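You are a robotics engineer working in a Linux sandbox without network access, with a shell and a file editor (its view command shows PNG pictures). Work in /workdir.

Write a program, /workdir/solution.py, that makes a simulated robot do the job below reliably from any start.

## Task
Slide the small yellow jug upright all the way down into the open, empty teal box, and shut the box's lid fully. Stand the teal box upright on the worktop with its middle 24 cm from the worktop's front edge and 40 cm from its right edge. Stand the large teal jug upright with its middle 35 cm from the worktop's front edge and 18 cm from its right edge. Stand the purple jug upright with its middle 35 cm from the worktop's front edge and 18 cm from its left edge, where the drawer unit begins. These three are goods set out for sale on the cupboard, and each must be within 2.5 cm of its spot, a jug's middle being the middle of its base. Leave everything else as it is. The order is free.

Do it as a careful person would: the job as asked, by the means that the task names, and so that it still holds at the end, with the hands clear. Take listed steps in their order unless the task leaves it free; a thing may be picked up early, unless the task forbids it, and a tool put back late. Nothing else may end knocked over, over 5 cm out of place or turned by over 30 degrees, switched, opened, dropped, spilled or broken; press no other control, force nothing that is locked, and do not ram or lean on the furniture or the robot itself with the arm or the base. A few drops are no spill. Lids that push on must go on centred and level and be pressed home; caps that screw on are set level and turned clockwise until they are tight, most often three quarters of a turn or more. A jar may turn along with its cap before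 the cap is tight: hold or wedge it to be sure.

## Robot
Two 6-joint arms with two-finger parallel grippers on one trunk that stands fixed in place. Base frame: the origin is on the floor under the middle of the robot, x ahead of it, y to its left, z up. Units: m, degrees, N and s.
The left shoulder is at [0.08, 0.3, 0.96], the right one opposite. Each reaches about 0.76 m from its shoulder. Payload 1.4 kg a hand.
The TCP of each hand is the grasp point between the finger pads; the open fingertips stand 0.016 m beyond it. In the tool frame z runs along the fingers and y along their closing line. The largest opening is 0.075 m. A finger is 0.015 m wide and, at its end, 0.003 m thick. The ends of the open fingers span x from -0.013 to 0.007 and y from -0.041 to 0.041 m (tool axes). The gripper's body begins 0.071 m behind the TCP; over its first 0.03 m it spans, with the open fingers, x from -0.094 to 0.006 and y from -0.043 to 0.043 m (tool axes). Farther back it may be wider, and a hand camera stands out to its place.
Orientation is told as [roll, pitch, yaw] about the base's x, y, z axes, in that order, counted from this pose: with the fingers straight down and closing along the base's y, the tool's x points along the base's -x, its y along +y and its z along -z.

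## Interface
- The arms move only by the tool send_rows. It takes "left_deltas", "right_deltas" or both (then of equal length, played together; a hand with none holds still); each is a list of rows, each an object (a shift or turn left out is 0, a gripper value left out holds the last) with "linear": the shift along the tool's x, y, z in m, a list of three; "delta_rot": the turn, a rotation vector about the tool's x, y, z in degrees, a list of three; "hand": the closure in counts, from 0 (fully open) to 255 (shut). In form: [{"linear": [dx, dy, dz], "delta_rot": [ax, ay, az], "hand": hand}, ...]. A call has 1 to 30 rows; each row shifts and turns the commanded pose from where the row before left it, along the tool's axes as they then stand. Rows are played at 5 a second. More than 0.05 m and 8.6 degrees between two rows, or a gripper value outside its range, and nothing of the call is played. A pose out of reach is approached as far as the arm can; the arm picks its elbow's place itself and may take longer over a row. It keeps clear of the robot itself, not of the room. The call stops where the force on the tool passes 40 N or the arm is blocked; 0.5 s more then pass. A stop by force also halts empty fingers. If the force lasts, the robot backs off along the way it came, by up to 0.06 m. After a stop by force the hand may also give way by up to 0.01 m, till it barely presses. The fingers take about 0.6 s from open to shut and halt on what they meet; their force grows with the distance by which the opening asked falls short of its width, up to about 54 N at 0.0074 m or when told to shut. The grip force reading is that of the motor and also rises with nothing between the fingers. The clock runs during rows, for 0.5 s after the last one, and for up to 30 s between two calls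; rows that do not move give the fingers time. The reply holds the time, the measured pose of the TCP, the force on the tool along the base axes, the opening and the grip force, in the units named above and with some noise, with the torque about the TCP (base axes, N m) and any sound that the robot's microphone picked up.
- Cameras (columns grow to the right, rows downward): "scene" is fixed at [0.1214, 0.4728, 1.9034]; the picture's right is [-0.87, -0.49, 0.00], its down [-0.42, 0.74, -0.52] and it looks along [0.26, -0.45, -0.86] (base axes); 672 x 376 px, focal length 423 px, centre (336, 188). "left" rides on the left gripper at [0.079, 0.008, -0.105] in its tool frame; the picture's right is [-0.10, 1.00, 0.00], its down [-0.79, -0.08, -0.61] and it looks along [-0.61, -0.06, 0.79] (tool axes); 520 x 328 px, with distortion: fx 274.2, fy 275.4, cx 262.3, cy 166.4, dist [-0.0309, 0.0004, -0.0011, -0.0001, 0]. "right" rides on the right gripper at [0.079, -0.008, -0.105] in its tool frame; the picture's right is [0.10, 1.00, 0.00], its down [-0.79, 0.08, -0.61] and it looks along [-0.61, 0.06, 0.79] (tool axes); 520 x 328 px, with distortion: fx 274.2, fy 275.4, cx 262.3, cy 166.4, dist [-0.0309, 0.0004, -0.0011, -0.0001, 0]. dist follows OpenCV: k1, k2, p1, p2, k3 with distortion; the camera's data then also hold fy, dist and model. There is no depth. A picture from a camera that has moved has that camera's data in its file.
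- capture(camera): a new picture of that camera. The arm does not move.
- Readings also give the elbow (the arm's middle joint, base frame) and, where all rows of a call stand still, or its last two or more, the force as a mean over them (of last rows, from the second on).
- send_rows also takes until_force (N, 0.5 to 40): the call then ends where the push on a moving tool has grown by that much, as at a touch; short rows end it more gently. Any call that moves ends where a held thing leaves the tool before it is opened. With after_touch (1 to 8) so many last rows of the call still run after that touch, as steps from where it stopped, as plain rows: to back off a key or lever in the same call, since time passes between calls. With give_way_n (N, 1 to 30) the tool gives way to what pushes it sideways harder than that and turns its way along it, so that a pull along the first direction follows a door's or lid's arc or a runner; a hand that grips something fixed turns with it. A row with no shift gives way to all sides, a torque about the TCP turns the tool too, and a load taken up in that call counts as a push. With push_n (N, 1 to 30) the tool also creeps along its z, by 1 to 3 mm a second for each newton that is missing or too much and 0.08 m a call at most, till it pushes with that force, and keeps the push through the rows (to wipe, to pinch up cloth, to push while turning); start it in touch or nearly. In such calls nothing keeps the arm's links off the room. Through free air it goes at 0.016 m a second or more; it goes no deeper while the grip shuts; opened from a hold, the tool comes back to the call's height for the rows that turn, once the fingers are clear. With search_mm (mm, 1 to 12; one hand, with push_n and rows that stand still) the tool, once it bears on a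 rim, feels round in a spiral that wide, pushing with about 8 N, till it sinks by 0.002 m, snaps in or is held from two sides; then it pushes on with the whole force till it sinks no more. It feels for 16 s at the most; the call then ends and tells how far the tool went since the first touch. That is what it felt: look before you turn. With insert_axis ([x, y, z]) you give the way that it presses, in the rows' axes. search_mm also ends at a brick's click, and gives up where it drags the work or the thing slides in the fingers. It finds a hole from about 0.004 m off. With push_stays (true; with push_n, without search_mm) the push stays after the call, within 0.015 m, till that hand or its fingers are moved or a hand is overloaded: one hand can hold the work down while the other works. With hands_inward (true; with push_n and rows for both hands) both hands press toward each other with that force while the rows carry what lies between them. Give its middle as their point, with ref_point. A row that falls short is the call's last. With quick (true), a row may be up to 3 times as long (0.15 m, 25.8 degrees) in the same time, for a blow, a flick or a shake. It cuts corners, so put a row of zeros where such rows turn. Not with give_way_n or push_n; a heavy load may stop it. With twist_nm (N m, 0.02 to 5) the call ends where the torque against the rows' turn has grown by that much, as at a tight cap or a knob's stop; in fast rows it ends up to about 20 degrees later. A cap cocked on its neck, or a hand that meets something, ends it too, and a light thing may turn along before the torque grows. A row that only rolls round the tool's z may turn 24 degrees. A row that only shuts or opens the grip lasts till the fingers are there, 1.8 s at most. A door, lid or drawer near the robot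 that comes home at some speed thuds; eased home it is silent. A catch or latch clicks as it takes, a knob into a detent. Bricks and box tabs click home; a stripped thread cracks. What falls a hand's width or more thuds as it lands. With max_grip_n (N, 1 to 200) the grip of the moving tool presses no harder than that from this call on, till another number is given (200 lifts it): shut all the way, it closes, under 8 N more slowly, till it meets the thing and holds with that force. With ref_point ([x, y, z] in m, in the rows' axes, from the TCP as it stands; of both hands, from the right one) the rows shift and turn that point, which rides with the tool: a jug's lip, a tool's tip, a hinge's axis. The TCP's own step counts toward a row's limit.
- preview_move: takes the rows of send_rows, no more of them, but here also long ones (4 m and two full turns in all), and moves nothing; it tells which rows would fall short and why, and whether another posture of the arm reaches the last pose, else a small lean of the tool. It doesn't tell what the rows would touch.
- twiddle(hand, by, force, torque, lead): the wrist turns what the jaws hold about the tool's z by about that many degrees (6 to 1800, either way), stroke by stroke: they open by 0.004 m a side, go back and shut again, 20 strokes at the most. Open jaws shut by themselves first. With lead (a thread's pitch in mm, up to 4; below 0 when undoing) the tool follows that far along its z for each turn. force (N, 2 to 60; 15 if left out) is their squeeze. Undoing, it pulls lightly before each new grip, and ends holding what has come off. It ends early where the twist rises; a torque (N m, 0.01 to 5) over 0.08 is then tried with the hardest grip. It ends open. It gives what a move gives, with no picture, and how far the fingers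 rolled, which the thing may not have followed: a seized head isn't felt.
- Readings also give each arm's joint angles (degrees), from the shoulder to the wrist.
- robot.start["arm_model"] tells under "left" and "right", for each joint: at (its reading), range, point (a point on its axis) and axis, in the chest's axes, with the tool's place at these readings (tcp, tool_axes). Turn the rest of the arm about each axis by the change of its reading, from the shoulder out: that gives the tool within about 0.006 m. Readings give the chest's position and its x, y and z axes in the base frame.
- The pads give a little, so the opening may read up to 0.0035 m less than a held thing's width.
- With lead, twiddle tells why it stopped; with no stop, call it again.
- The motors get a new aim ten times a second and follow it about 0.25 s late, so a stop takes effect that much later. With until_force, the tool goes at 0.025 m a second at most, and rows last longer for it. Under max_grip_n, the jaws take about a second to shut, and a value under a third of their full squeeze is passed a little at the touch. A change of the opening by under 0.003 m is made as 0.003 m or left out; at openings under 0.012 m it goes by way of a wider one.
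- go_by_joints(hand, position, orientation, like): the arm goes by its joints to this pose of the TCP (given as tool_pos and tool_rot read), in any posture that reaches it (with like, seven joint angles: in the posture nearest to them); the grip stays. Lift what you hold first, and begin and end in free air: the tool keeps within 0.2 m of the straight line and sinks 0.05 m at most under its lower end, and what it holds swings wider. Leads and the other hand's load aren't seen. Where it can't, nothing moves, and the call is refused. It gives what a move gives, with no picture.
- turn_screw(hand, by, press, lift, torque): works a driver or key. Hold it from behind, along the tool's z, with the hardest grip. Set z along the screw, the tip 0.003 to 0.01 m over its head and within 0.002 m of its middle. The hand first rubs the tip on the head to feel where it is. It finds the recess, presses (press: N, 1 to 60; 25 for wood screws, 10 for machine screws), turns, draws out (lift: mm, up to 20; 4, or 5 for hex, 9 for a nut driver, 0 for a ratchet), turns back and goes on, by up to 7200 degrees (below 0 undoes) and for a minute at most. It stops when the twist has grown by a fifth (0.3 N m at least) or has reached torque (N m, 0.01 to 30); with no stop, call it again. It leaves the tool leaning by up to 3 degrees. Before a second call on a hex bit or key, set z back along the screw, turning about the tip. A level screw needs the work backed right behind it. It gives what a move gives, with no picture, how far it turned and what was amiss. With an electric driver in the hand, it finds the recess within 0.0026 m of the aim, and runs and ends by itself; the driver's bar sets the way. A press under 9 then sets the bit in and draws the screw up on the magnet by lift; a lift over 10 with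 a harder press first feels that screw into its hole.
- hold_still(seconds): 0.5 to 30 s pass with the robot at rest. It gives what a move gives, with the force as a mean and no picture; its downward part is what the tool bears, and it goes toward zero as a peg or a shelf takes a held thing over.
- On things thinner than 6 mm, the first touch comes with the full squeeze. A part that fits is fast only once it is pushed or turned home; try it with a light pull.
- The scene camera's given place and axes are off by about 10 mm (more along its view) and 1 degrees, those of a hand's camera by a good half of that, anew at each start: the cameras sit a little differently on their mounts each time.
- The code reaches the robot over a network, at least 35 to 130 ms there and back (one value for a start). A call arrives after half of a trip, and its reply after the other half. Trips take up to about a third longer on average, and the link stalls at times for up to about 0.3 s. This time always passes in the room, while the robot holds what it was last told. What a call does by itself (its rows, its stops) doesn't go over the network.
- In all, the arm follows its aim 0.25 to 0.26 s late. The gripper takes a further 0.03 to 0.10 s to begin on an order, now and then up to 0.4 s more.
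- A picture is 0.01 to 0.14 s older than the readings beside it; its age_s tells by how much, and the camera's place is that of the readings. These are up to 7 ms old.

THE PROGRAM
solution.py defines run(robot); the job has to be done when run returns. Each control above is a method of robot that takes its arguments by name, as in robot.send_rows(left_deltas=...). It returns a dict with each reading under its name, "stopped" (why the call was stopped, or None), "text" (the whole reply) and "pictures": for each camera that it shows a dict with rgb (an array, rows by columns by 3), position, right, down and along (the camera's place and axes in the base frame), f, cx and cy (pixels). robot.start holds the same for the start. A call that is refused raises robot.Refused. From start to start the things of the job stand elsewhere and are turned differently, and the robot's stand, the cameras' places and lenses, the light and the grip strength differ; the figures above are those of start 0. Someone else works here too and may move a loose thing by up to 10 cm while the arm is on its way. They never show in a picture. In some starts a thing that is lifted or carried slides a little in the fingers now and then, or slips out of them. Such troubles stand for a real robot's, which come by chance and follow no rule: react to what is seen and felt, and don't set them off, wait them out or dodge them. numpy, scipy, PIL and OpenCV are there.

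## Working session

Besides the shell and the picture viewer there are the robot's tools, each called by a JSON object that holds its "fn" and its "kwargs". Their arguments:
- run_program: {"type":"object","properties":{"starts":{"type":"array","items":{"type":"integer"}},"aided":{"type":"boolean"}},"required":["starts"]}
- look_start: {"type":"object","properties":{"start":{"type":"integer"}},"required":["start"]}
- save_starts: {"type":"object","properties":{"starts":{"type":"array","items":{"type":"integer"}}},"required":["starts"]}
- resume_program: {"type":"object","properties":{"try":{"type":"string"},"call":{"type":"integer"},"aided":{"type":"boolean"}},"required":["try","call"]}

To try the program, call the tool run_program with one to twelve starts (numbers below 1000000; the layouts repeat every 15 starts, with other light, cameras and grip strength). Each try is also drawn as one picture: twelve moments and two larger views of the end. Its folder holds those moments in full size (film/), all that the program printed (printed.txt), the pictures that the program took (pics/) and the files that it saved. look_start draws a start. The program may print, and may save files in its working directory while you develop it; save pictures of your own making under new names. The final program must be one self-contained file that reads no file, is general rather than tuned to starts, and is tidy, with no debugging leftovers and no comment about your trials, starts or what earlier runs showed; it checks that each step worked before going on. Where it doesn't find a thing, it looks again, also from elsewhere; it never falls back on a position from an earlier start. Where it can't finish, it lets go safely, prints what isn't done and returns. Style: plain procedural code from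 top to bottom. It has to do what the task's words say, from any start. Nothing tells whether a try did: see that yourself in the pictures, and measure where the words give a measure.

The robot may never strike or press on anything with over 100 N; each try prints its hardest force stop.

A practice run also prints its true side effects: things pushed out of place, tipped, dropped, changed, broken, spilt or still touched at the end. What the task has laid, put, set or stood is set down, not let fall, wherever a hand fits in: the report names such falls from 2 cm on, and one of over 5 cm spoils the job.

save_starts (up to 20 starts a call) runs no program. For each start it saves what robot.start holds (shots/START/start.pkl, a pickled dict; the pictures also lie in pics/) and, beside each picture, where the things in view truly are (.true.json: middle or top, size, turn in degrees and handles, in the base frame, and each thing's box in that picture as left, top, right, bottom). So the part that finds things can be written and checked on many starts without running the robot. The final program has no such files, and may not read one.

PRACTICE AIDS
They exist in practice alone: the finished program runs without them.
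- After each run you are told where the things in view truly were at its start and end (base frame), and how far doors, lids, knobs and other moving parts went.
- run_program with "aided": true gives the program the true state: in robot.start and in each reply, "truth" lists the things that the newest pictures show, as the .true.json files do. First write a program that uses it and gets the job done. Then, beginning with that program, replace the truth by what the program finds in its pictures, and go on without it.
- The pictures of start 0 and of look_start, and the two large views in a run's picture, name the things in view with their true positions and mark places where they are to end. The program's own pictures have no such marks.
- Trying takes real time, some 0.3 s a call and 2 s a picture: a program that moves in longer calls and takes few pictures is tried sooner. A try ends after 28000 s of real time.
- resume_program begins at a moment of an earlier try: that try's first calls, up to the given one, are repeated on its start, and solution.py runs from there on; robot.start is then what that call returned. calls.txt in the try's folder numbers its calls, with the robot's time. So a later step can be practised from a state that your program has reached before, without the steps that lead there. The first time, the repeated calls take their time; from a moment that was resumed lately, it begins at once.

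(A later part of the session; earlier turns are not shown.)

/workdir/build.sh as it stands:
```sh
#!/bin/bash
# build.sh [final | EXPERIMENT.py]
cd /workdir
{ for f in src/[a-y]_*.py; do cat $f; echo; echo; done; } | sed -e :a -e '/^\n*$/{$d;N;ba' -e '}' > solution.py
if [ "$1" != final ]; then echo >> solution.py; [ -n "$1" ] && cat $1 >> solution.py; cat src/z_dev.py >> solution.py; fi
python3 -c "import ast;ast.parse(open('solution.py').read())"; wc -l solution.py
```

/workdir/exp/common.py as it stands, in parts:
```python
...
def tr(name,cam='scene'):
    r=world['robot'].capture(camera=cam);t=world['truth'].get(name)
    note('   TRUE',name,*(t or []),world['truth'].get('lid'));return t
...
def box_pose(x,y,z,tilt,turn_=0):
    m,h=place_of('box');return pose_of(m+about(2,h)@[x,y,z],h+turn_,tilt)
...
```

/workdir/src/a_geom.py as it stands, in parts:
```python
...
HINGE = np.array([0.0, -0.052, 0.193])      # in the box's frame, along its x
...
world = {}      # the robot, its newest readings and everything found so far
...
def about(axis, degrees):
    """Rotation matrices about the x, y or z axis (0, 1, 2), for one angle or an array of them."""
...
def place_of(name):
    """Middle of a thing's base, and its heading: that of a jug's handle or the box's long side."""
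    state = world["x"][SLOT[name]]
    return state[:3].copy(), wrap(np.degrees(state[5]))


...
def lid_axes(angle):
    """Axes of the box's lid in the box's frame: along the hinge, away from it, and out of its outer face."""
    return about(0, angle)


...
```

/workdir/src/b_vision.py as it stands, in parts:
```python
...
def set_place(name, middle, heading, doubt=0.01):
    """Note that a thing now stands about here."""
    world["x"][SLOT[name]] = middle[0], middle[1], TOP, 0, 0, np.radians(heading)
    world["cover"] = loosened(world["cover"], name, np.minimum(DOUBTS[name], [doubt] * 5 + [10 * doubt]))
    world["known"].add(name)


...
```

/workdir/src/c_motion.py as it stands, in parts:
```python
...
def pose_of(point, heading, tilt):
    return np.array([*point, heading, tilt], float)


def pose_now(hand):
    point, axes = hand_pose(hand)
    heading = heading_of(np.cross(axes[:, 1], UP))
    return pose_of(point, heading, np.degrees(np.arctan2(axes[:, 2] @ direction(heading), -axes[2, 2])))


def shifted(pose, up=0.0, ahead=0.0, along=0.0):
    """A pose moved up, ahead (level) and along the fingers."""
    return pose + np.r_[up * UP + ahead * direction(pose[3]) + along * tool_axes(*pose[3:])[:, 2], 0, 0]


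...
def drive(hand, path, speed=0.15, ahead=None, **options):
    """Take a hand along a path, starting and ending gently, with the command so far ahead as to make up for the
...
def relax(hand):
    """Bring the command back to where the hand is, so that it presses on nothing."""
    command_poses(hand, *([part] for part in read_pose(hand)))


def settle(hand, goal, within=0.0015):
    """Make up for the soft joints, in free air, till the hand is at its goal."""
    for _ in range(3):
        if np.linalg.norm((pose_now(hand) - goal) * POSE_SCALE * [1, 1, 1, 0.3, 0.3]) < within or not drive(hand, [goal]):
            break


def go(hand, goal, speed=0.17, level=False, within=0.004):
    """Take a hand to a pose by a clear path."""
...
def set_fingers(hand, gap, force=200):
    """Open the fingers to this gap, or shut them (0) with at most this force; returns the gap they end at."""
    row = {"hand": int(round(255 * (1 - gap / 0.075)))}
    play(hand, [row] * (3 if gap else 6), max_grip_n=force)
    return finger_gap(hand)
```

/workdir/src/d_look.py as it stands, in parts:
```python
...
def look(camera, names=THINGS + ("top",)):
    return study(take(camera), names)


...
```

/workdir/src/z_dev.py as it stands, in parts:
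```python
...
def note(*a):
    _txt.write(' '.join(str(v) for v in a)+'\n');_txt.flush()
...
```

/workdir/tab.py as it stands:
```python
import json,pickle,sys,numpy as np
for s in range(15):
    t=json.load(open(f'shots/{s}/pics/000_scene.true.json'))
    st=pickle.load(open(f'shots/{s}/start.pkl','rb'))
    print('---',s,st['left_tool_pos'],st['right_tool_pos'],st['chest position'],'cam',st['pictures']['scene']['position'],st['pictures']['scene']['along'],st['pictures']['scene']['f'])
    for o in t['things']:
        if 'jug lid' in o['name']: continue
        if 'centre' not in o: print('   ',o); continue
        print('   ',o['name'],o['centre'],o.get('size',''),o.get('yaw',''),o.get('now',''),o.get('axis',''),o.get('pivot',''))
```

```bash
cd /workdir && python3 tab.py; cat dev/off.py dev/mont.py; ls runs; cat runs/010_start2/log.txt | cut -c1-200 | tail -60
```

```text
--- 0 [0.3064, 0.3, 1.0332] [0.2367, -0.4629, 1.0342] [0.0, 0.0003, 0.96] cam [0.1214 0.4728 1.9034] [ 0.2558 -0.4505 -0.8553] 422.7
    small vacuum jug [0.49, -0.094, 0.945] [0.123, 0.09, 0.15] 151.0   
    small jug box [0.541, 0.079, 0.966] [0.147, 0.105, 0.193] -180.0   
    small jug box lid [0.541, -0.009, 1.103]   133.6 [1.0, 0.0, 0.0] [0.541, 0.027, 1.063]
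    large vacuum jug [0.401, -0.329, 0.972] [0.147, 0.114, 0.205] -180.0   
    medium vacuum jug [0.467, 0.274, 0.957] [0.134, 0.102, 0.175] -180.0   
--- 1 [0.3067, 0.2977, 0.884] [0.2992, -0.2438, 0.8845] [-0.0, 0.0001, 0.9601] cam [0.2807 0.7823 2.1907] [ 0.1786 -0.5034 -0.8454] 516.5
    small vacuum jug [0.585, 0.03, 0.945] [0.123, 0.09, 0.15] -33.0   
    small jug box [0.624, 0.188, 0.966] [0.147, 0.105, 0.193] -180.0   
    small jug box lid [0.624, 0.1, 1.103]   133.6 [1.0, 0.0, 0.0] [0.624, 0.136, 1.063]
    large vacuum jug [0.514, -0.27, 0.972] [0.147, 0.114, 0.205] -180.0   
    medium vacuum jug [0.515, 0.32, 0.957] [0.134, 0.102, 0.175] -180.0   
    right store cupboard door [0.397, -0.199, 0.491]   0.0 [0.0, 0.0, 1.0] [0.388, -0.398, 0.49]
    left store cupboard door [0.397, 0.199, 0.491]   0.0 [0.0, 0.0, -1.0] [0.388, 0.399, 0.49]
--- 2 [0.3019, 0.2436, 0.8851] [0.305, -0.3003, 0.8839] [-0.0001, 0.0002, 0.96] cam [0.1226 0.4648 1.8754] [ 0.3599 -0.426  -0.8301] 418.8
    small vacuum jug [0.552, -0.159, 0.945] [0.123, 0.09, 0.15] 60.0   
    small jug box [0.589, 0.091, 0.966] [0.147, 0.105, 0.193] -180.0   
    small jug box lid [0.589, 0.003, 1.103]   133.6 [1.0, 0.0, 0.0] [0.589, 0.039, 1.063]
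    large vacuum jug [0.474, -0.399, 0.972] [0.147, 0.114, 0.205] -180.0   
    medium vacuum jug [0.495, 0.299, 0.957] [0.134, 0.102, 0.175] -180.0   
    right store cupboard door [0.397, -0.249, 0.491]   0.0 [0.0, 0.0, 1.0] [0.388, -0.448, 0.49]
    left store cupboard door [0.397, 0.149, 0.491]   0.0 [0.0, 0.0, -1.0] [0.388, 0.349, 0.49]
--- 3 [0.2885, 0.3767, 0.8876] [0.2924, -0.3777, 0.8844] [0.0001, 0.0001, 0.96] cam [0.0906 0.5163 1.8689] [ 0.3009 -0.455  -0.8381] 412.0
    small vacuum jug [0.525, -0.003, 0.945] [0.123, 0.09, 0.15] 107.0   
    small jug box [0.535, 0.15, 0.966] [0.147, 0.105, 0.193] -180.0   
    small jug box lid [0.535, 0.062, 1.103]   133.6 [1.0, 0.0, 0.0] [0.535, 0.098, 1.063]
    large vacuum jug [0.452, -0.278, 0.972] [0.147, 0.114, 0.205] -180.0   
    medium vacuum jug [0.453, 0.304, 0.957] [0.134, 0.102, 0.175] -180.0   
    right store cupboard door [0.397, -0.249, 0.491]   0.0 [0.0, 0.0, 1.0] [0.388, -0.448, 0.49]
    top supply unit drawer [0.582, 0.67, 0.744]   0.0 [-1.0, 0.0, 0.0] 
--- 4 [0.2926, 0.3778, 0.8849] [0.3058, -0.3004, 0.8845] [-0.0, 0.0001, 0.96] cam [0.2658 0.5355 1.9087] [ 0.2062 -0.5582 -0.8037] 434.0
    small vacuum jug [0.563, -0.234, 0.945] [0.123, 0.09, 0.15] 2.0   
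    small jug box [0.595, -0.031, 0.966] [0.147, 0.105, 0.193] -180.0   
    {'name': 'store cupboard worktop', 'top': [0.648, -0.1, 0.87], 'size': [0.792, 0.56], 'yaw': -90.0}
    small jug box lid [0.595, -0.119, 1.103]   133.6 [1.0, 0.0, 0.0] [0.595, -0.083, 1.063]
    large vacuum jug [0.483, -0.457, 0.972] [0.147, 0.114, 0.205] -180.0   
    medium vacuum jug [0.461, 0.248, 0.957] [0.134, 0.102, 0.175] -180.0   
    top supply unit drawer [0.582, 0.62, 0.744]   0.0 [-1.0, 0.0, 0.0] 
    right store cupboard door [0.397, -0.299, 0.491]   0.0 [0.0, 0.0, 1.0] [0.388, -0.498, 0.49]
    microfibre cloth [0.647, 0.621, 0.873]     
--- 5 [0.3063, 0.3004, 1.0332] [0.2374, -0.4606, 1.0339] [-0.0001, 0.0001, 0.9601] cam [0.7561 0.5367 1.8946] [-0.2454 -0.5724 -0.7824] 479.7
    small vacuum jug [0.539, -0.25, 0.945] [0.123, 0.09, 0.15] -28.0   
    small jug box [0.578, 0.146, 0.966] [0.147, 0.105, 0.193] -180.0   
    {'name': 'store cupboard worktop', 'top': [0.598, -0.1, 0.87], 'size': [0.792, 0.56], 'yaw': -90.0}
    small jug box lid [0.578, 0.058, 1.103]   133.6 [1.0, 0.0, 0.0] [0.578, 0.094, 1.063]
    large vacuum jug [0.437, -0.402, 0.972] [0.147, 0.114, 0.205] -180.0   
    medium vacuum jug [0.394, 0.19, 0.957] [0.134, 0.102, 0.175] -180.0   
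--- 6 [0.3073, 0.3016, 0.8849] [0.3048, -0.3003, 0.8844] [0.0, 0.0001, 0.9598] cam [0.1898 0.69   2.1692] [ 0.2243 -0.5107 -0.83  ] 511.7
    small vacuum jug [0.584, -0.166, 0.945] [0.123, 0.09, 0.15] 46.0   
    small jug box [0.596, 0.008, 0.966] [0.147, 0.105, 0.193] -180.0   
    small jug box lid [0.596, -0.08, 1.103]   133.6 [1.0, 0.0, 0.0] [0.596, -0.044, 1.063]
    large vacuum jug [0.525, -0.408, 0.972] [0.147, 0.114, 0.205] -180.0   
    medium vacuum jug [0.47, 0.136, 0.957] [0.134, 0.102, 0.175] -180.0   
    right store cupboard door [0.447, -0.299, 0.491]   0.0 [0.0, 0.0, 1.0] [0.438, -0.498, 0.49]
--- 7 [0.2986, 0.2444, 0.8848] [0.3066, -0.3019, 0.8844] [0.0002, -0.0002, 0.96] cam [0.1496 0.4161 1.9463] [ 0.3155 -0.3761 -0.8712] 437.8
    small vacuum jug [0.531, -0.188, 0.945] [0.123, 0.09, 0.15] -3.0   
    small jug box [0.528, 0.023, 0.966] [0.147, 0.105, 0.193] -180.0   
    small jug box lid [0.528, -0.065, 1.103]   133.6 [1.0, 0.0, 0.0] [0.528, -0.029, 1.063]
    large vacuum jug [0.472, -0.374, 0.972] [0.147, 0.114, 0.205] -180.0   
    medium vacuum jug [0.461, 0.288, 0.957] [0.134, 0.102, 0.175] -180.0   
    right store cupboard door [0.397, -0.249, 0.491]   0.0 [0.0, 0.0, 1.0] [0.388, -0.448, 0.49]
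    left store cupboard door [0.397, 0.149, 0.491]   0.0 [0.0, 0.0, -1.0] [0.388, 0.349, 0.49]
--- 8 [0.3077, 0.3022, 0.8846] [0.2985, -0.2447, 0.8842] [0.0002, 0.0001, 0.9601] cam [ 0.1068 -0.7138  1.719 ] [ 0.4249  0.6284 -0.6516] 453.3
    small vacuum jug [0.538, -0.128, 0.945] [0.123, 0.09, 0.15] -31.0   
    small jug box [0.52, 0.069, 0.966] [0.147, 0.105, 0.193] -180.0   
    small jug box lid [0.52, -0.019, 1.103]   133.6 [1.0, 0.0, 0.0] [0.52, 0.017, 1.063]
    large vacuum jug [0.455, -0.335, 0.972] [0.147, 0.114, 0.205] -180.0   
    medium vacuum jug [0.498, 0.263, 0.957] [0.134, 0.102, 0.175] -180.0   
    right store cupboard door [0.397, -0.199, 0.491]   0.0 [0.0, 0.0, 1.0] [0.388, -0.398, 0.49]
    left store cupboard door [0.397, 0.199, 0.491]   0.0 [0.0, 0.0, -1.0] [0.388, 0.399, 0.49]
--- 9 [0.2919, 0.3777, 0.8844] [0.3036, -0.3003, 0.8841] [-0.0, -0.0001, 0.96] cam [ 0.6018 -1.1882  1.9424] [-0.0136  0.7593 -0.6506] 504.0
    small vacuum jug [0.556, -0.205, 0.945] [0.123, 0.09, 0.15] 59.0   
    small jug box [0.584, 0.093, 0.966] [0.147, 0.105, 0.193] -180.0   
    {'name': 'store cupboard worktop', 'top': [0.648, -0.1, 0.87], 'size': [0.792, 0.56], 'yaw': -90.0}
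    small jug box lid [0.584, 0.005, 1.103]   133.6 [1.0, 0.0, 0.0] [0.584, 0.041, 1.063]
    large vacuum jug [0.508, -0.367, 0.972] [0.147, 0.114, 0.205] -180.0   
    medium vacuum jug [0.461, 0.251, 0.957] [0.134, 0.102, 0.175] -180.0   
    top supply unit drawer [0.582, 0.62, 0.744]   0.0 [-1.0, 0.0, 0.0] 
    right store cupboard door [0.397, -0.299, 0.491]   0.0 [0.0, 0.0, 1.0] [0.388, -0.498, 0.49]
    microfibre cloth [0.647, 0.621, 0.873]     
--- 10 [0.2992, 0.2433, 0.8857] [0.3009, -0.2437, 0.8849] [0.0001, 0.0001, 0.9599] cam [ 0.4686 -1.067   1.962 ] [ 0.1046  0.7434 -0.6606] 516.5
    small vacuum jug [0.564, -0.184, 0.945] [0.123, 0.09, 0.15] -86.0   
    small jug box [0.594, 0.119, 0.966] [0.147, 0.105, 0.193] -180.0   
    {'name': 'store cupboard worktop', 'top': [0.648, 0.0, 0.87], 'size': [0.792, 0.56], 'yaw': -90.0}
    small jug box lid [0.594, 0.031, 1.103]   133.6 [1.0, 0.0, 0.0] [0.594, 0.067, 1.063]
    large vacuum jug [0.518, -0.319, 0.972] [0.147, 0.114, 0.205] -180.0   
    medium vacuum jug [0.468, 0.332, 0.957] [0.134, 0.102, 0.175] -180.0   
    right store cupboard door [0.397, -0.199, 0.491]   0.0 [0.0, 0.0, 1.0] [0.388, -0.398, 0.49]
    left store cupboard door [0.397, 0.199, 0.491]   0.0 [0.0, 0.0, -1.0] [0.388, 0.399, 0.49]
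--- 11 [0.3063, 0.3024, 0.8851] [0.3058, -0.3022, 0.8845] [0.0, 0.0, 0.9599] cam [ 0.0854 -0.4807  1.9476] [ 0.4162  0.3083 -0.8554] 461.0
    small vacuum jug [0.52, -0.205, 0.945] [0.123, 0.09, 0.15] -126.0   
    small jug box [0.57, 0.008, 0.966] [0.147, 0.105, 0.193] -180.0   
    {'name': 'store cupboard worktop', 'top': [0.648, -0.1, 0.87], 'size': [0.792, 0.56], 'yaw': -90.0}
    small jug box lid [0.57, -0.08, 1.103]   133.6 [1.0, 0.0, 0.0] [0.57, -0.044, 1.063]
    large vacuum jug [0.454, -0.397, 0.972] [0.147, 0.114, 0.205] -180.0   
    medium vacuum jug [0.431, 0.217, 0.957] [0.134, 0.102, 0.175] -180.0   
    right store cupboard door [0.397, -0.299, 0.491]   0.0 [0.0, 0.0, 1.0] [0.388, -0.498, 0.49]
    top supply unit drawer [0.582, 0.62, 0.744]   0.0 [-1.0, 0.0, 0.0] 
--- 12 [0.3063, 0.2999, 0.8852] [0.3062, -0.2997, 0.8845] [0.0, -0.0, 0.96] cam [ 0.5839 -0.9198  1.7832] [-0.0203  0.6857 -0.7276] 384.6
    small vacuum jug [0.577, -0.314, 0.945] [0.123, 0.09, 0.15] -66.0   
    small jug box [0.625, -0.048, 0.966] [0.147, 0.105, 0.193] -180.0   
    {'name': 'store cupboard worktop', 'top': [0.648, -0.15, 0.87], 'size': [0.792, 0.56], 'yaw': -90.0}
    small jug box lid [0.625, -0.136, 1.103]   133.6 [1.0, 0.0, 0.0] [0.625, -0.1, 1.063]
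    large vacuum jug [0.495, -0.486, 0.972] [0.147, 0.114, 0.205] -180.0   
    medium vacuum jug [0.542, 0.187, 0.957] [0.134, 0.102, 0.175] -180.0   
    right store cupboard door [0.397, -0.349, 0.491]   0.0 [0.0, 0.0, 1.0] [0.388, -0.548, 0.49]
    top supply unit drawer [0.582, 0.57, 0.744]   0.0 [-1.0, 0.0, 0.0] 
    microfibre cloth [0.647, 0.571, 0.873]     
--- 13 [0.2997, 0.2464, 0.885] [0.3062, -0.2992, 0.8847] [0.0001, 0.0, 0.96] cam [ 0.4712 -0.945   1.6214] [ 0.142   0.8273 -0.5435] 429.6
    small vacuum jug [0.554, -0.193, 0.945] [0.123, 0.09, 0.15] -108.0   
    small jug box [0.589, 0.075, 0.966] [0.147, 0.105, 0.193] -180.0   
    {'name': 'store cupboard worktop', 'top': [0.698, -0.05, 0.87], 'size': [0.792, 0.56], 'yaw': -90.0}
    small jug box lid [0.589, -0.013, 1.103]   133.6 [1.0, 0.0, 0.0] [0.589, 0.023, 1.063]
    large vacuum jug [0.484, -0.389, 0.972] [0.147, 0.114, 0.205] -180.0   
    medium vacuum jug [0.468, 0.304, 0.957] [0.134, 0.102, 0.175] -180.0   
    right store cupboard door [0.447, -0.249, 0.491]   0.0 [0.0, 0.0, 1.0] [0.438, -0.448, 0.49]
    left store cupboard door [0.447, 0.149, 0.491]   0.0 [0.0, 0.0, -1.0] [0.438, 0.349, 0.49]
--- 14 [0.3061, 0.3023, 0.8852] [0.3063, -0.3002, 0.8844] [-0.0, -0.0001, 0.96] cam [0.1139 0.7913 2.0965] [ 0.2811 -0.5541 -0.7836] 516.5
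    small vacuum jug [0.57, -0.142, 0.945] [0.123, 0.09, 0.15] -97.0   
    small jug box [0.582, 0.012, 0.966] [0.147, 0.105, 0.193] -180.0   
    small jug box lid [0.582, -0.076, 1.103]   133.6 [1.0, 0.0, 0.0] [0.582, -0.04, 1.063]
    large vacuum jug [0.526, -0.316, 0.972] [0.147, 0.114, 0.205] -180.0   
    medium vacuum jug [0.501, 0.155, 0.957] [0.134, 0.102, 0.175] -180.0   
    right store cupboard door [0.447, -0.249, 0.491]   0.0 [0.0, 0.0, 1.0] [0.438, -0.448, 0.49]
    left store cupboard door [0.447, 0.149, 0.491]   0.0 [0.0, 0.0, -1.0] [0.438, 0.349, 0.49]
import pickle,json,time,sys,os,glob
import numpy as np, cv2
np.set_printoptions(precision=4,suppress=True,linewidth=200)
D=os.path.dirname(os.path.abspath(__file__))+'/../'
for f in sorted(glob.glob(D+'src/[a-y]_*.py')): exec(compile(open(f).read(),f,'exec'))
from vis0 import truth_objs,FRONT,MID
class Fake: pass
def start(s):
    r=Fake();r.start=pickle.load(open(D+f'shots/{s if s<55 else s%15}/start.pkl','rb'));begin(r)
    o=truth_objs(json.load(open(D+f'shots/{s%15}/pics/000_scene.true.json'))['things']);o['top']=(np.array([FRONT[s%15],MID[s%15]-.4,.87]),0)
    return o
def errs(objs):
    return ' '.join(f"{n[:2]}:{((place_of(n)[0]-objs[n][0])[:2]*1000).round(1)}"+(f"{wrap(place_of(n)[1]-objs[n][1]):.1f}" if n in('box','top') else '') for n in THINGS+('top',) if n in world['known'] and n in objs)
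def drawv(view,s=2,mask=None):
    im=(np.clip(view['image'][:,:,::-1]*0.62,0,1)**0.8*255)
    eye=eye_of(view)
    if mask: im[...,0]+=50*(1-open_sight(view,eye,mask))
    im=cv2.resize(np.clip(im,0,255).astype(np.uint8),None,fx=s,fy=s,interpolation=cv2.INTER_CUBIC)
    for n in world['known']:
        m=place_of(n)[0];A=axes_of(n);e=outline(n,(eye[0]-m)@A)
        if e is None: continue
        P=e[0] if n not in JUGS else np.vstack([e[0],handle_line(n)])
        for p in project(view,eye,P@A.T+m): cv2.circle(im,tuple(np.round((p+0.5)*s-0.5).astype(int).tolist()),1,(0,0,255),-1)
    for n,f in view.get('fits',{}).items():
        for p in f['found']: cv2.circle(im,tuple(np.round((p+0.5)*s-0.5).astype(int).tolist()),1,(0,255,0),-1)
    return im if view['camera']=='scene' else im[::-1,::-1].copy()
def mont(ims,cols,out=D+'z.png'):
    H=max(i.shape[0] for i in ims);W=max(i.shape[1] for i in ims)
    ims=[cv2.copyMakeBorder(i,0,H-i.shape[0],0,W-i.shape[1],0) for i in ims]
    while len(ims)%cols: ims.append(np.zeros_like(ims[0]))
    cv2.imwrite(out,np.vstack([np.hstack(ims[i:i+cols]) for i in range(0,len(ims),cols)]))
import sys,cv2,numpy as np,os
# usage: mont.py out cols scale files...
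out,cols,sc=sys.argv[1],int(sys.argv[2]),float(sys.argv[3])
ims=[]
for f in sys.argv[4:]:
    im=cv2.imread(f)
    if ('left' in os.path.basename(f) or 'right' in os.path.basename(f)): im=im[::-1,::-1].copy()
    im=(255*(im/255.)**0.75).astype(np.uint8)
    im=cv2.resize(im,None,fx=sc,fy=sc,interpolation=cv2.INTER_CUBIC if sc>1 else cv2.INTER_AREA)
    cv2.putText(im,os.path.basename(f)[:-4],(4,14),0,0.5,(0,255,255),1)
    ims.append(im)
H=max(i.shape[0] for i in ims);W=max(i.shape[1] for i in ims)
ims=[cv2.copyMakeBorder(i,0,H-i.shape[0],0,W-i.shape[1],0) for i in ims]
while len(ims)%cols: ims.append(np.zeros_like(ims[0]))
cv2.imwrite(out,np.vstack([np.hstack(ims[i:i+cols]) for i in range(0,len(ims),cols)]))
002_start1
003_start5
004_start10
004_start2
007_start2
008_start2
009_start2
010_start2
  #109 t130 r1 (0.434,-0.391,1.018,-0.2,56.9) F-1,-1,0 g75.0/0  S-0.0,0.3,0.1,-0.3,0.1,0.0
  #110 t132 r6 (0.435,-0.392,1.018,-0.3,56.9) F-0,-0,1 g63.0/51  S0.0,0.3,0.2,-0.3,0.1,0.1
   TRUE yellow [ 0.4375 -0.3906  0.87  ] 178.0 0 127.3
  #112 t134 r4 (0.431,-0.390,1.019,-0.2,55.6) F-3,1,-4 g63.0/51  S-0.1,-0.1,-1.3,0.1,-0.2,-0.2
  #113 t135 r1 (0.427,-0.390,1.020,0.0,54.2) F-6,3,-8 g63.0/50  S0.1,-0.5,-1.5,-2.2,-0.1,0.0
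  #114 t136 r1 (0.431,-0.391,1.026,-0.0,55.6) F-4,2,-7 g63.0/50  S0.1,-0.9,-1.4,-3.4,-0.2,0.2
  #115 t136 r1 (0.434,-0.391,1.029,0.2,56.5) F4,-3,-0 g63.0/51  S0.0,-1.3,-1.3,-3.6,-0.2,0.2
LOOK 33 r te26/76 ye24/49 | ye(0.437,-0.390,0.881,-180,t1) T:ye(0.436,-0.390,0.880,178,t0) T:yl(0.437,-0.390,1.026,178,t0)
  #117 t140 r13 (0.447,-0.372,1.241,0.0,61.2) F-3,1,-10 g63.0/51  S0.6,-0.6,-1.2,-3.2,0.3,0.6
LOOK 34 l te40/77 bo39/67 to19/100 | ye(0.461,-0.373,1.093,-180,t4) T:ye(0.456,-0.373,1.088,178,t4) T:yl(0.451,-0.372,1.240,178,t4)
LOOK 35 s te86/91 pu69/73 ye40/82 bo27/55 to76/100 |
  #120 t144 r15 (0.472,-0.176,1.226,3.9,57.3) F-6,-2,-12 g63.0/52  S0.2,-0.5,-0.9,-3.1,0.7,0.5
  #121 t145 r1 (0.474,-0.177,1.224,3.6,56.9) F3,2,2 g63.0/50  S0.1,-0.7,-0.7,-3.2,1.1,0.4
  #122 t146 r1 (0.474,-0.179,1.221,3.1,56.5) F6,2,4 g63.0/51  S-0.0,-1.0,-0.7,-3.4,0.9,0.2
  #123 t146 r1 (0.474,-0.179,1.221,3.0,56.5) F-1,-0,-7 g63.0/50  S-0.2,-1.5,-0.4,-3.8,0.4,0.1
LOOK 36 l to17/89 | ye(0.476,-0.179,1.073,-177,t1) T:ye(0.478,-0.178,1.072,-179,t1) T:bo(0.463,-0.126,0.870,-1,t28) T:yl(0.478,-0.176,1.219,-179,t1) T:lid=92.6
LOOK 37 s te86/91 pu69/73 to75/100 |
LOOK 38 r ye24/49 |
  #127 t148 r1 (0.477,-0.179,1.213,2.9,56.5) F0,1,-4 g63.0/51  S-0.1,-2.0,-0.4,-3.8,0.4,0.2
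  #128 t149 r1 (0.474,-0.180,1.219,2.9,57.4) F-2,-1,-7 g63.0/52  S-0.0,-1.6,-0.6,-3.6,0.3,0.2
  #129 t150 r1 (0.474,-0.179,1.219,3.0,57.4) F-3,-2,-9 g63.0/52  S-0.1,-1.2,-0.9,-3.4,0.2,0.2
LOOK 39 l te39/78 ye34/79 to19/100 | T:ye(0.478,-0.178,1.070,-179,t1) T:bo(0.464,-0.024,0.870,-1,t90) T:yl(0.478,-0.177,1.217,-179,t1) T:lid=72.0
LOOK 40 s te91/97 pu70/74 to75/101 |
  #132 t151 r1 (0.471,-0.179,1.214,3.0,56.9) F1,1,-2 g63.0/52  S0.0,-1.9,-0.1,-4.2,0.3,0.2
  #133 t152 r1 (0.470,-0.180,1.215,3.0,57.2) F-2,-2,-6 g63.0/51  S0.0,-1.9,-0.1,-4.4,0.4,0.1
  #134 t153 r1 (0.470,-0.179,1.216,3.1,57.7) F5,1,2 g63.0/51  S0.1,-1.3,-1.2,-3.4,0.6,0.1
LOOK 41 l te40/75 ye34/83 to19/100 | ye(0.476,-0.179,1.069,-177,t0) T:ye(0.475,-0.179,1.066,-179,t1) T:yl(0.475,-0.178,1.213,-179,t1)
LOOK 42 s te90/96 pu69/73 to75/100 |
  #137 t155 r6 (0.471,-0.179,1.187,3.1,57.6) F4,1,1 g63.0/51  S0.1,-1.4,-1.0,-3.4,0.7,0.1
   TRUE yellow [ 0.4765 -0.1777  1.037 ] -179.0 1 72.0
(array([ 0.464, -0.024,  0.87 ]), -1.0, 90)
  #139 t158 r9 (0.471,-0.178,1.136,3.0,57.5) F5,1,0 g63.0/51  S-0.0,-1.6,-0.8,-3.6,0.6,-0.0
   TRUE yellow [ 0.4765 -0.1777  0.986 ] -179.0 1 72.0
(array([ 0.464, -0.024,  0.87 ]), -1.0, 90)
  #141 t160 r9 (0.470,-0.179,1.086,2.9,57.4) F5,2,1 g63.0/51  S-0.1,-1.6,-0.6,-4.0,0.5,-0.1
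   TRUE yellow [ 0.4745 -0.1787  0.936 ] -179.0 1 72.0
(array([ 0.464, -0.024,  0.87 ]), -1.0, 90)
  #143 t162 r6 (0.471,-0.179,1.058,2.9,57.6) F3,2,-2 g63.0/52  S-0.1,-1.7,-0.3,-4.3,0.4,-0.1
   TRUE yellow [ 0.4755 -0.1787  0.907 ] -179.0 1 72.0
(array([ 0.464, -0.024,  0.87 ]), -1.0, 90)
  #145 t164 r5 (0.470,-0.179,1.040,2.8,57.6) F3,2,-2 g63.0/52  S-0.2,-1.6,-0.7,-3.7,0.1,-0.2
   TRUE yellow [ 0.4745 -0.1797  0.889 ] -179.0 1 72.0
(array([ 0.464, -0.024,  0.87 ]), -1.0, 90)
  #147 t165 r4 (0.469,-0.179,1.029,3.2,57.5) F3,2,-2 g63.0/51  S-0.2,-1.3,-0.5,-4.2,0.5,-0.3
   TRUE yellow [ 0.4735 -0.1787  0.878 ] -179.0 1 72.0
(array([ 0.464, -0.024,  0.87 ]), -1.0, 90)
  #149 t166 r4 (0.470,-0.179,1.021,3.2,57.9) F-0,1,-0 g63.0/51  S-0.1,-0.7,-0.3,-4.4,0.7,-0.2
   TRUE yellow [ 0.4745 -0.1797  0.87  ] -179.0 1 72.0
(array([ 0.464, -0.024,  0.87 ]), -1.0, 90)
LOOK 50 l te41/77 to15/100 | ye(0.475,-0.178,0.873,-177,t1) T:ye(0.474,-0.180,0.870,-179,t2) T:yl(0.473,-0.178,1.017,-179,t2)
LOOK 51 r  |
  #153 t168 r1 (0.469,-0.178,1.019,3.4,57.8) F-3,-1,2 g63.0/51  S-0.2,0.5,-0.0,-0.2,0.1,0.1
  #154 t169 r1 (0.469,-0.177,1.019,3.5,57.9) F-1,-0,0 g63.0/51  S-0.0,0.1,-0.1,0.1,0.1,0.0
   TRUE yellow [ 0.4745 -0.1797  0.869 ] -179.0 1 72.0
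  #156 t170 r3 (0.469,-0.178,1.019,3.5,57.9) F-1,-1,0 g71.8/0  S0.0,0.1,-0.1,0.2,0.1,0.0
   TRUE yellow [ 0.4755 -0.1807  0.87  ] -179.0 0 72.0
  #158 t173 r10 (0.451,-0.179,1.082,3.7,57.3) F-0,-2,-3 g71.8/0  S0.3,-0.4,-0.9,0.9,0.6,0.3
   TRUE yellow [ 0.4755 -0.1807  0.87  ] -179.0 0 72.0
   TRUE box [ 0.464 -0.024  0.87 ] -1.0 90 72.0
real 381.05253767967224
```

View /workdir/runs/010_start2/film.png

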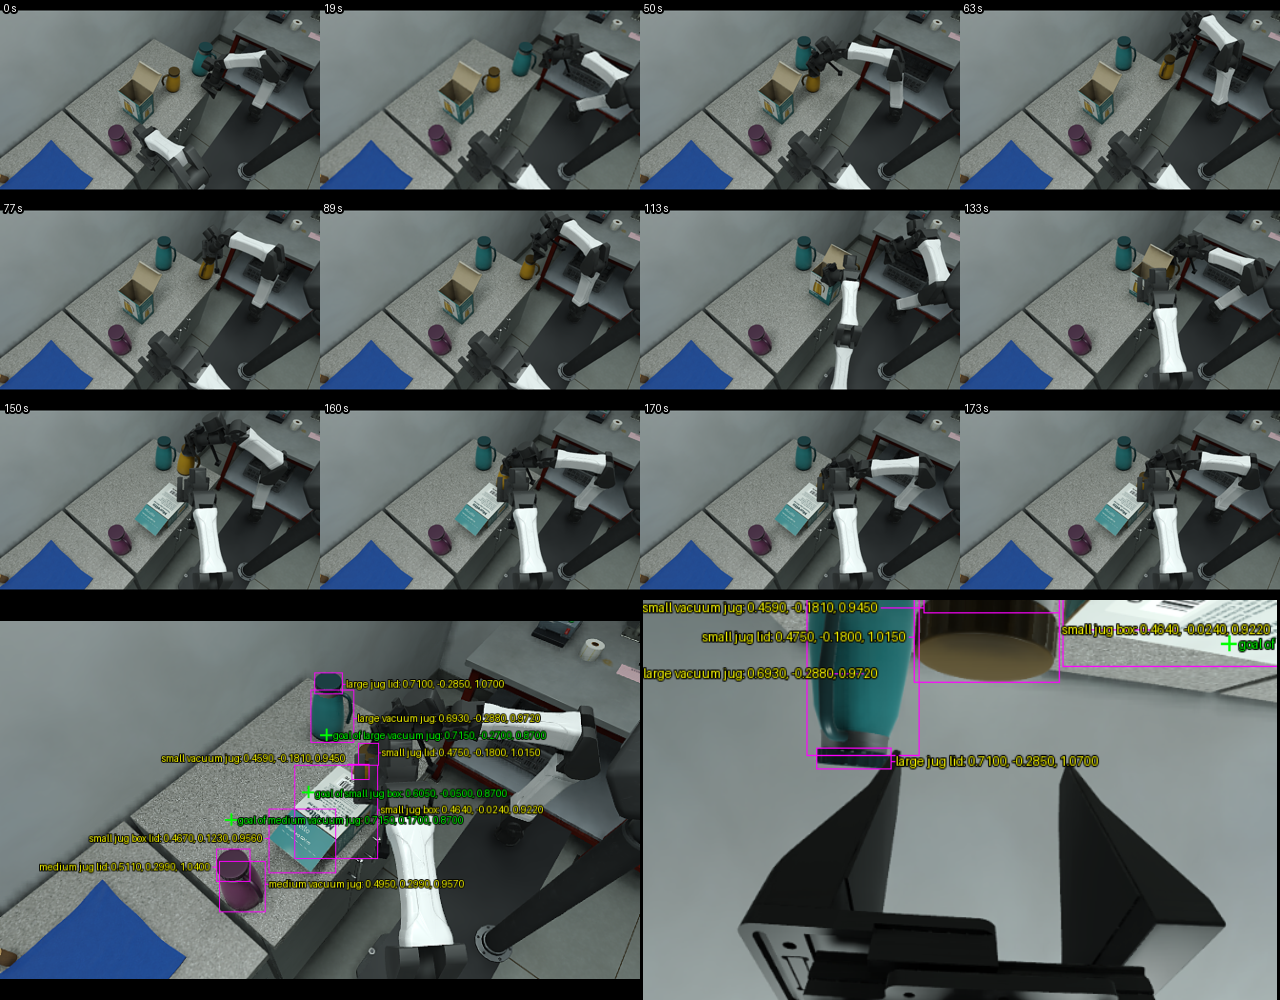

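```bash
cd /workdir && sed -n 105,122p runs/010_start2/calls.txt | cut -c1-150; grep -n "LOOK 3[0-3]\|LOOK 2[5-9]\|TRUE box" runs/010_start2/log.txt | cut -c1-220
cat > dev/snap.py <<'E'
# usage: snap.py RUN LOOKINDEX -> exp/snap.py (restores the world as it was at that picture)
import pickle,sys,base64,zlib
log=pickle.load(open(sys.argv[1]+'/log.pkl','rb'));cam,r,reading,snap=log[int(sys.argv[2])]
snap=dict(snap);snap['reading']=reading
b=base64.b64encode(zlib.compress(pickle.dumps(snap))).decode()
open('/workdir/exp/snap.py','w').write(f"def restore(robot):\n    import pickle,base64,zlib\n    world.update(pickle.loads(zlib.decompress(base64.b64decode('{b}'))),robot=robot)\n")
print(cam,r.get('time'),reading['time'],len(b))
E
python3 dev/snap.py runs/010_start2 33
```

```text
105 126.8 s send_rows
106 126.9 s capture
107 127.2 s capture
108 129.7 s send_rows
109 130.5 s send_rows
110 132.5 s send_rows
111 132.5 s capture
112 133.9 s send_rows
113 134.7 s send_rows
114 135.5 s send_rows
115 136.3 s send_rows
116 136.3 s capture
117 139.7 s send_rows
118 139.8 s capture
119 140.1 s capture
120 144.0 s send_rows
121 144.8 s send_rows
122 145.6 s send_rows
91:   TRUE box [0.589 0.092 0.87 ] 0.0 0 132.3
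96:   TRUE box [0.59  0.093 0.875] 0.0 1 132.2
100:   TRUE box [ 0.46  -0.176  0.87 ] -1.0 2 132.0
105:   TRUE box [ 0.462 -0.178  0.87 ] -1.0 0 127.3
109:LOOK 28 l te35/67 ye35/70 bo37/63 to15/94 | bo(0.460,-0.182,0.870,4,t0) T:bo(0.462,-0.178,0.870,-1,t0) T:lid=127.3
110:LOOK 29 s te86/91 pu68/72 ye30/71 bo27/55 to74/100 |
113:LOOK 30 r te52/87 |
114:LOOK 31 s te86/91 pu69/73 ye23/74 bo26/53 to73/99 |
123:LOOK 33 r te26/76 ye24/49 | ye(0.437,-0.390,0.881,-180,t1) T:ye(0.436,-0.390,0.880,178,t0) T:yl(0.437,-0.390,1.026,178,t0)
174:   TRUE box [ 0.464 -0.024  0.87 ] -1.0 90 72.0
right None 136.3 45388
```

```bash
cd /workdir && cat > exp/e5.py <<'E'
def run(robot):
    restore(robot);hand='right'
    set_place('box',(0.462,-0.178),-1,0.001)
    drive(hand,[pose_of([0.43,-0.39,1.15],0,57),pose_of([0.31,-0.37,1.235],0,57),pose_of([0.31,-0.178,1.235],-1,57)],0.1);tr('yellow');look('left')
    e=box_pose(0.0165-0.004,0,0.147+0.002+0.205,57)
    drive(hand,[shifted(e,up=0.008)],0.06);settle(hand,e);look('left');look('scene');look(hand)
    for k in range(2):
        t=tr('yellow');want=place_of('box')[0]+about(2,place_of('box')[1])@[0.0165,0,0.2]
        e=pose_now(hand);e[:3]+=want-t[0];drive(hand,[e],0.05)
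    e[3]=-1
    for dz in (0.03,0.08,0.13,0.155,0.17,0.18,0.19,0.198):
        drive(hand,[shifted(e,up=-dz)],0.03);tr('yellow');note(world['truth']['box'])
    look('left');look(hand);drive(hand,[shifted(e,up=-0.2)],0.03,ahead=0);relax(hand);tr('yellow');note(world['truth']['box'])
    p=pose_now(hand)
    drive(hand,[p+np.array([0.07,0.06,0.002,0,0])],0.05);tr('yellow');note(world['truth']['box'])
    drive(hand,[p+np.array([0.15,0.128,0.002,10,0])],0.05);tr('yellow');note(world['truth']['box']);look('left');look('scene')
    relax(hand)
    set_fingers(hand,0.072);world['held'].clear();tr('yellow');drive(hand,[shifted(pose_now(hand),up=0.03,along=-0.03),shifted(pose_now(hand),up=0.05,along=-0.1)],0.05);tr('yellow');tr('box');look(hand)
E
cat exp/common.py exp/snap.py exp/e5.py > /tmp/e.py && ./build.sh /tmp/e.py
```

```text
1074 solution.py
```

{"fn": "resume_program", "kwargs": {"try": "010_start2", "call": 116, "aided": true}}

```text
start 2: the program ran to its end; ended at 187 s after 48 calls; force stops 0; side effects: none; picture: runs/011_start2/film.png
truly, at the start (base frame, m): small vacuum jug middle [0.552, -0.159, 0.945], turned 60.0 degrees; small jug box middle [0.589, 0.091, 0.966], turned -180.0 degrees; small jug box lid middle [0.589, 0.003, 1.103], turned to 133.6 degrees (shut 0.0, open 170.0); large vacuum jug middle [0.474, -0.399, 0.972], turned -180.0 degrees; medium vacuum jug middle [0.495, 0.299, 0.957], turned -180.0 degrees; medium jug lid middle [0.511, 0.299, 1.04], turned 180.0 degrees; large jug lid middle [0.49, -0.399, 1.07], turned 180.0 degrees; small jug lid middle [0.544, -0.173, 1.015], turned 60.0 degrees; right store cupboard door middle [0.397, -0.249, 0.491], turned to 0.0 degrees (shut 0.0, open 108.0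); left store cupboard door middle [0.397, 0.149, 0.491], turned to 0.0 degrees (shut 0.0, open 108.0)
truly, at the end (base frame, m): small vacuum jug middle [0.626, -0.048, 0.948], turned -178.0 degrees; small jug box middle [0.619, -0.055, 0.966], turned -172.0 degrees; small jug box lid middle [0.631, -0.142, 1.103], turned to 134.4 degrees (shut 0.0, open 170.0); large vacuum jug middle [0.693, -0.288, 0.972], turned -172.0 degrees; medium vacuum jug middle [0.495, 0.299, 0.957], turned -180.0 degrees; small jug lid middle [0.642, -0.047, 1.018], turned -178.0 degrees; large jug lid middle [0.71, -0.285, 1.07], turned -172.0 degrees; medium jug lid middle [0.511, 0.299, 1.04], turned 180.0 degrees
truly, parts that move: small jug box lid turns from 0 (shut) to 170 (open) degrees: 133.6 at the start, 126.1 to 136.7 on the way, 134.4 at the end; right store cupboard door turns from 0 (shut) to 108 (open) degrees: 0 at the start, 0 to 0 on the way, 0 at the end; left store cupboard door turns from 0 (shut) to 108 (open) degrees: 0 at the start, 0 to 0 on the way, 0 at the end
```

```bash
cd /workdir && cut -c1-190 runs/011_start2/log.txt
```

```text
  #1 t142 r26 (0.308,-0.175,1.242,0.2,58.1) F0,-4,-11 g63.0/51  S0.2,-0.3,-1.2,-2.4,1.4,0.4
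   TRUE yellow [ 0.3135 -0.1716  1.091 ] 178.0 2 127.3
LOOK 1 l te40/77 ye25/100 to19/100 | te(0.711,-0.284,0.870,-170,t0) pu(0.510,0.303,0.870,-180,t0) ye(0.313,-0.169,1.095,-180,t2) bo(0.462,-0.178,0.870,-1,t0) T:ye(0.313,-0.172,1.091,178,t2) 
  #4 t146 r16 (0.473,-0.179,1.230,-1.7,56.9) F-2,0,-6 g63.0/51  S-0.1,0.6,-3.0,-1.7,0.6,-0.1
  #5 t147 r1 (0.479,-0.177,1.215,-1.3,55.6) F-4,-1,-10 g63.0/51  S-0.2,-1.0,-2.3,-2.5,0.2,-0.2
  #6 t148 r1 (0.474,-0.178,1.226,-1.1,57.1) F4,2,2 g63.0/51  S-0.3,-1.3,-1.3,-3.1,-0.0,-0.1
  #7 t149 r1 (0.474,-0.178,1.224,-0.9,57.1) F8,4,7 g63.0/51  S-0.3,-1.2,-1.5,-3.0,-0.0,-0.1
LOOK 2 l te37/74 ye36/82 bo37/63 to19/100 | ye(0.480,-0.176,1.078,179,t1) T:ye(0.478,-0.176,1.075,177,t1) T:yl(0.478,-0.174,1.221,177,t1)
LOOK 3 s te86/91 pu68/72 to74/100 |
LOOK 4 r ye24/50 |
   TRUE yellow [ 0.4785 -0.1759  1.075 ] 177.0 1 127.3
  #12 t151 r1 (0.475,-0.179,1.219,-1.0,56.9) F6,3,4 g63.0/51  S-0.3,-1.3,-1.4,-3.1,0.1,-0.2
   TRUE yellow [ 0.4775 -0.1789  1.069 ] 177.0 1 127.3
  #14 t152 r1 (0.475,-0.179,1.221,-0.9,57.2) F-3,-2,-10 g63.0/51  S-0.2,-0.9,-1.8,-2.7,0.2,-0.1
  #15 t154 r8 (0.476,-0.178,1.190,-0.9,56.4) F3,2,2 g63.0/51  S-0.2,-1.6,-0.6,-3.7,0.3,-0.2
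   TRUE yellow [ 0.4785 -0.1789  1.039 ] 177.0 1 127.3
(array([ 0.462, -0.178,  0.87 ]), -1.0, 0)
  #17 t157 r11 (0.475,-0.178,1.140,-0.9,57.0) F3,3,1 g63.0/51  S-0.3,-1.4,-0.8,-3.6,0.5,-0.2
   TRUE yellow [ 0.4775 -0.1789  0.99  ] 177.0 1 127.3
(array([ 0.462, -0.178,  0.87 ]), -1.0, 0)
  #19 t160 r11 (0.476,-0.179,1.090,-1.1,57.1) F3,2,0 g63.0/51  S-0.1,-1.4,-0.9,-3.4,0.5,-0.2
   TRUE yellow [ 0.4795 -0.1799  0.94  ] 177.0 1 127.3
(array([ 0.462, -0.178,  0.87 ]), -1.0, 0)
  #21 t162 r7 (0.476,-0.178,1.064,-1.0,56.9) F4,1,-1 g63.0/51  S-0.2,-1.5,-0.9,-3.3,0.4,-0.2
   TRUE yellow [ 0.4785 -0.1809  0.913 ] 177.0 1 127.2
(array([ 0.462, -0.178,  0.87 ]), -1.0, 0)
  #23 t163 r5 (0.476,-0.179,1.051,-1.3,57.1) F1,1,-3 g63.0/51  S-0.1,-1.5,-0.6,-3.4,0.2,-0.3
   TRUE yellow [ 0.4785 -0.1809  0.901 ] 177.0 1 126.9
(array([ 0.462, -0.178,  0.87 ]), -1.0, 0)
  #25 t165 r4 (0.479,-0.177,1.051,-0.8,59.0) F4,2,1 g63.0/51  S-0.2,-0.9,-0.1,-2.3,0.3,-0.1
   TRUE yellow [ 0.4845 -0.1779  0.899 ] 177.0 2 126.1
(array([ 0.463, -0.178,  0.87 ]), -1.0, 0)
  #27 t167 r6 (0.482,-0.177,1.051,-0.6,60.7) F3,2,6 g62.8/50  S-0.1,0.4,0.8,-0.4,0.2,0.6
   TRUE yellow [ 0.4875 -0.1779  0.9   ] 177.0 3 127.1
(array([ 0.465, -0.178,  0.87 ]), -1.0, 0)
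  #29 t169 r8 (0.483,-0.176,1.051,-0.6,61.9) F-3,2,9 g62.8/50  S-0.4,2.2,2.0,1.8,-0.3,1.7
   TRUE yellow [ 0.4885 -0.1769  0.901 ] 177.0 3 128.9
(array([ 0.465, -0.178,  0.87 ]), -1.0, 0)
LOOK 15 l te41/77 to16/100 | ye(0.498,-0.174,0.904,180,t5) T:ye(0.488,-0.177,0.901,177,t3) T:bo(0.465,-0.178,0.870,-1,t0) T:yl(0.485,-0.177,1.050,177,t3) T:lid=128.9
LOOK 16 r  | T:lid=129.0
  #33 t172 r8 (0.483,-0.176,1.051,-0.6,62.1) F-1,2,9 g62.8/51  S-0.3,1.9,1.5,2.1,-0.7,1.2
  #34 t173 r1 (0.483,-0.176,1.052,-0.5,62.3) F0,1,2 g62.8/51  S0.0,0.2,-0.1,0.1,0.1,0.1
   TRUE yellow 130.6
(array([ 0.466, -0.178,  0.87 ]), -1.0, 0)
  #36 t176 r12 (0.549,-0.121,1.052,-0.8,61.7) F-4,-4,-1 g63.0/51  S0.3,1.0,-1.1,-0.3,0.2,0.0
   TRUE yellow [ 0.5545 -0.1259  0.9   ] 177.0 2 129.6
(array([ 0.532, -0.126,  0.87 ]), -2.0, 1)
  #38 t179 r14 (0.632,-0.048,1.053,8.8,62.1) F-4,-3,-1 g63.0/51  S0.2,0.7,-0.7,-0.7,-0.5,-0.4
   TRUE yellow [ 0.6404 -0.0523  0.9   ] -174.0 3 129.4
(array([ 0.618, -0.055,  0.87 ]), 8.0, 0)
LOOK 20 l to12/100 | ye(0.648,-0.045,0.906,-171,t5) T:ye(0.640,-0.052,0.900,-174,t3) T:bo(0.618,-0.055,0.870,8,t0) T:yl(0.637,-0.051,1.049,-174,t3) T:lid=129.4
LOOK 21 s pu69/73 to69/99 |
  #42 t181 r1 (0.633,-0.049,1.053,8.7,62.1) F7,3,3 g63.0/51  S0.1,0.1,-0.2,0.1,0.0,-0.0
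  #43 t183 r3 (0.635,-0.049,1.058,8.6,63.0) F0,0,1 g71.6/0  S0.2,0.2,0.0,0.7,-0.1,-0.1
   TRUE yellow [ 0.6425 -0.0474  0.873 ] -178.0 0 136.3
  #45 t187 r16 (0.549,-0.061,1.142,9.3,61.9) F6,3,2 g71.8/0  S0.3,-0.4,-0.7,1.0,0.7,0.4
   TRUE yellow [ 0.6425 -0.0474  0.873 ] -178.0 0 134.4
   TRUE box [ 0.619 -0.055  0.87 ] 8.0 0 134.4
LOOK 25 r  | ye(0.653,-0.046,0.911,-171,t6) T:ye(0.642,-0.047,0.873,-178,t0) T:bo(0.619,-0.055,0.870,8,t0) T:yl(0.642,-0.047,1.018,-178,t0) T:lid=134.4
real 92.83662843704224
```

View /workdir/runs/011_start2/film.png

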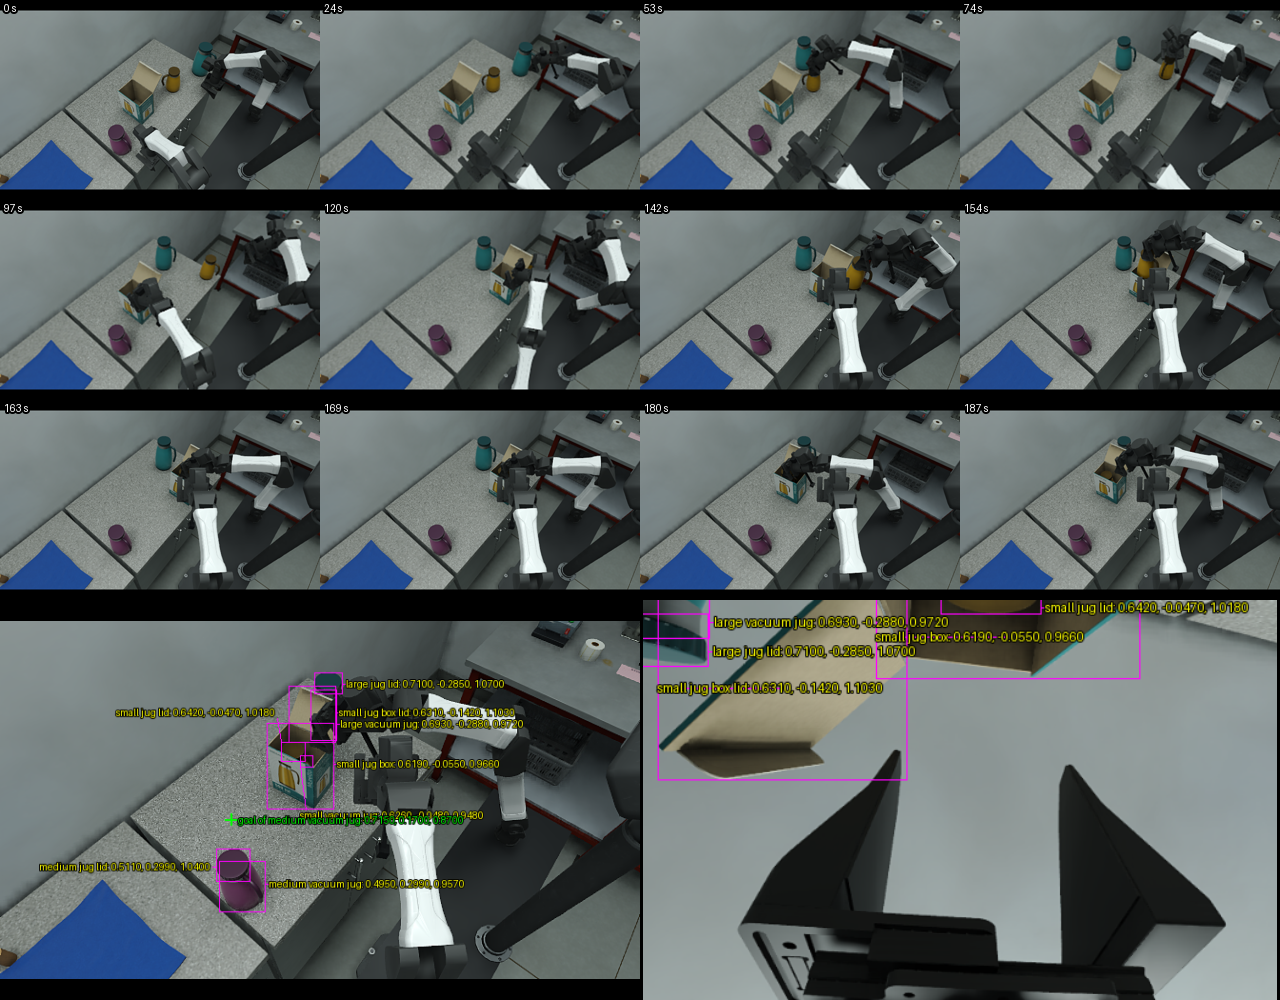

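```bash
cd /workdir && tail -3 runs/011_start2/calls.txt && python3 dev/snap.py runs/011_start2 25 && cat > exp/e6.py <<'E'
def lidp(a,r,x,tilt,turn_,off=0.014):
    return box_pose(*(HINGE+lid_axes(a)@[x,r,off]),tilt,turn_)
def run(robot):
    restore(robot);hand='right'
    set_place('box',(0.619,-0.055),8,0.001);set_place('yellow',(0.6425,-0.0474),-178,0.001);world['packed']={'box','yellow'}
    go(hand,np.array([0.42,-0.14,1.15,20,55]));look(hand)
    go('left',np.array([0.33,0.12,1.12,-30,45]));look('left');look('scene')
    set_fingers(hand,0)
    go(hand,shifted(lidp(134,0.07,-0.04,65,15,0.035),along=-0.03));tr('box')
    drive(hand,[lidp(134,0.07,-0.04,65,15,0.03)],0.06);tr('box')
    for a in (110,80,50,30,15):
        drive(hand,[lidp(a+10,0.07,-0.04,65,15),lidp(a,0.07,-0.035,65,15)],0.06);tr('box');look('left')
    for off in (0.014,0.008,0.0,-0.008,-0.016,-0.025):
        drive(hand,[lidp(0,0.08,-0.02,63,15,off)],0.03,ahead=0);tr('box');note(world['reading']['text'][-300:].replace('\n','|') if off==-0.025 else '')
    drive(hand,[lidp(0,0.08,-0.02,63,15,0.05)],0.05,ahead=0);tr('box')
    go(hand,np.array([0.42,-0.14,1.13,20,45]));look(hand);look('left');look('scene');tr('box')
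E
cat exp/common.py exp/snap.py exp/e6.py > /tmp/e.py && ./build.sh /tmp/e.py
```

```text
162 187.3 s capture
163 187.4 s capture
164 187.4 s capture
right None 187.2 45048
1072 solution.py
```

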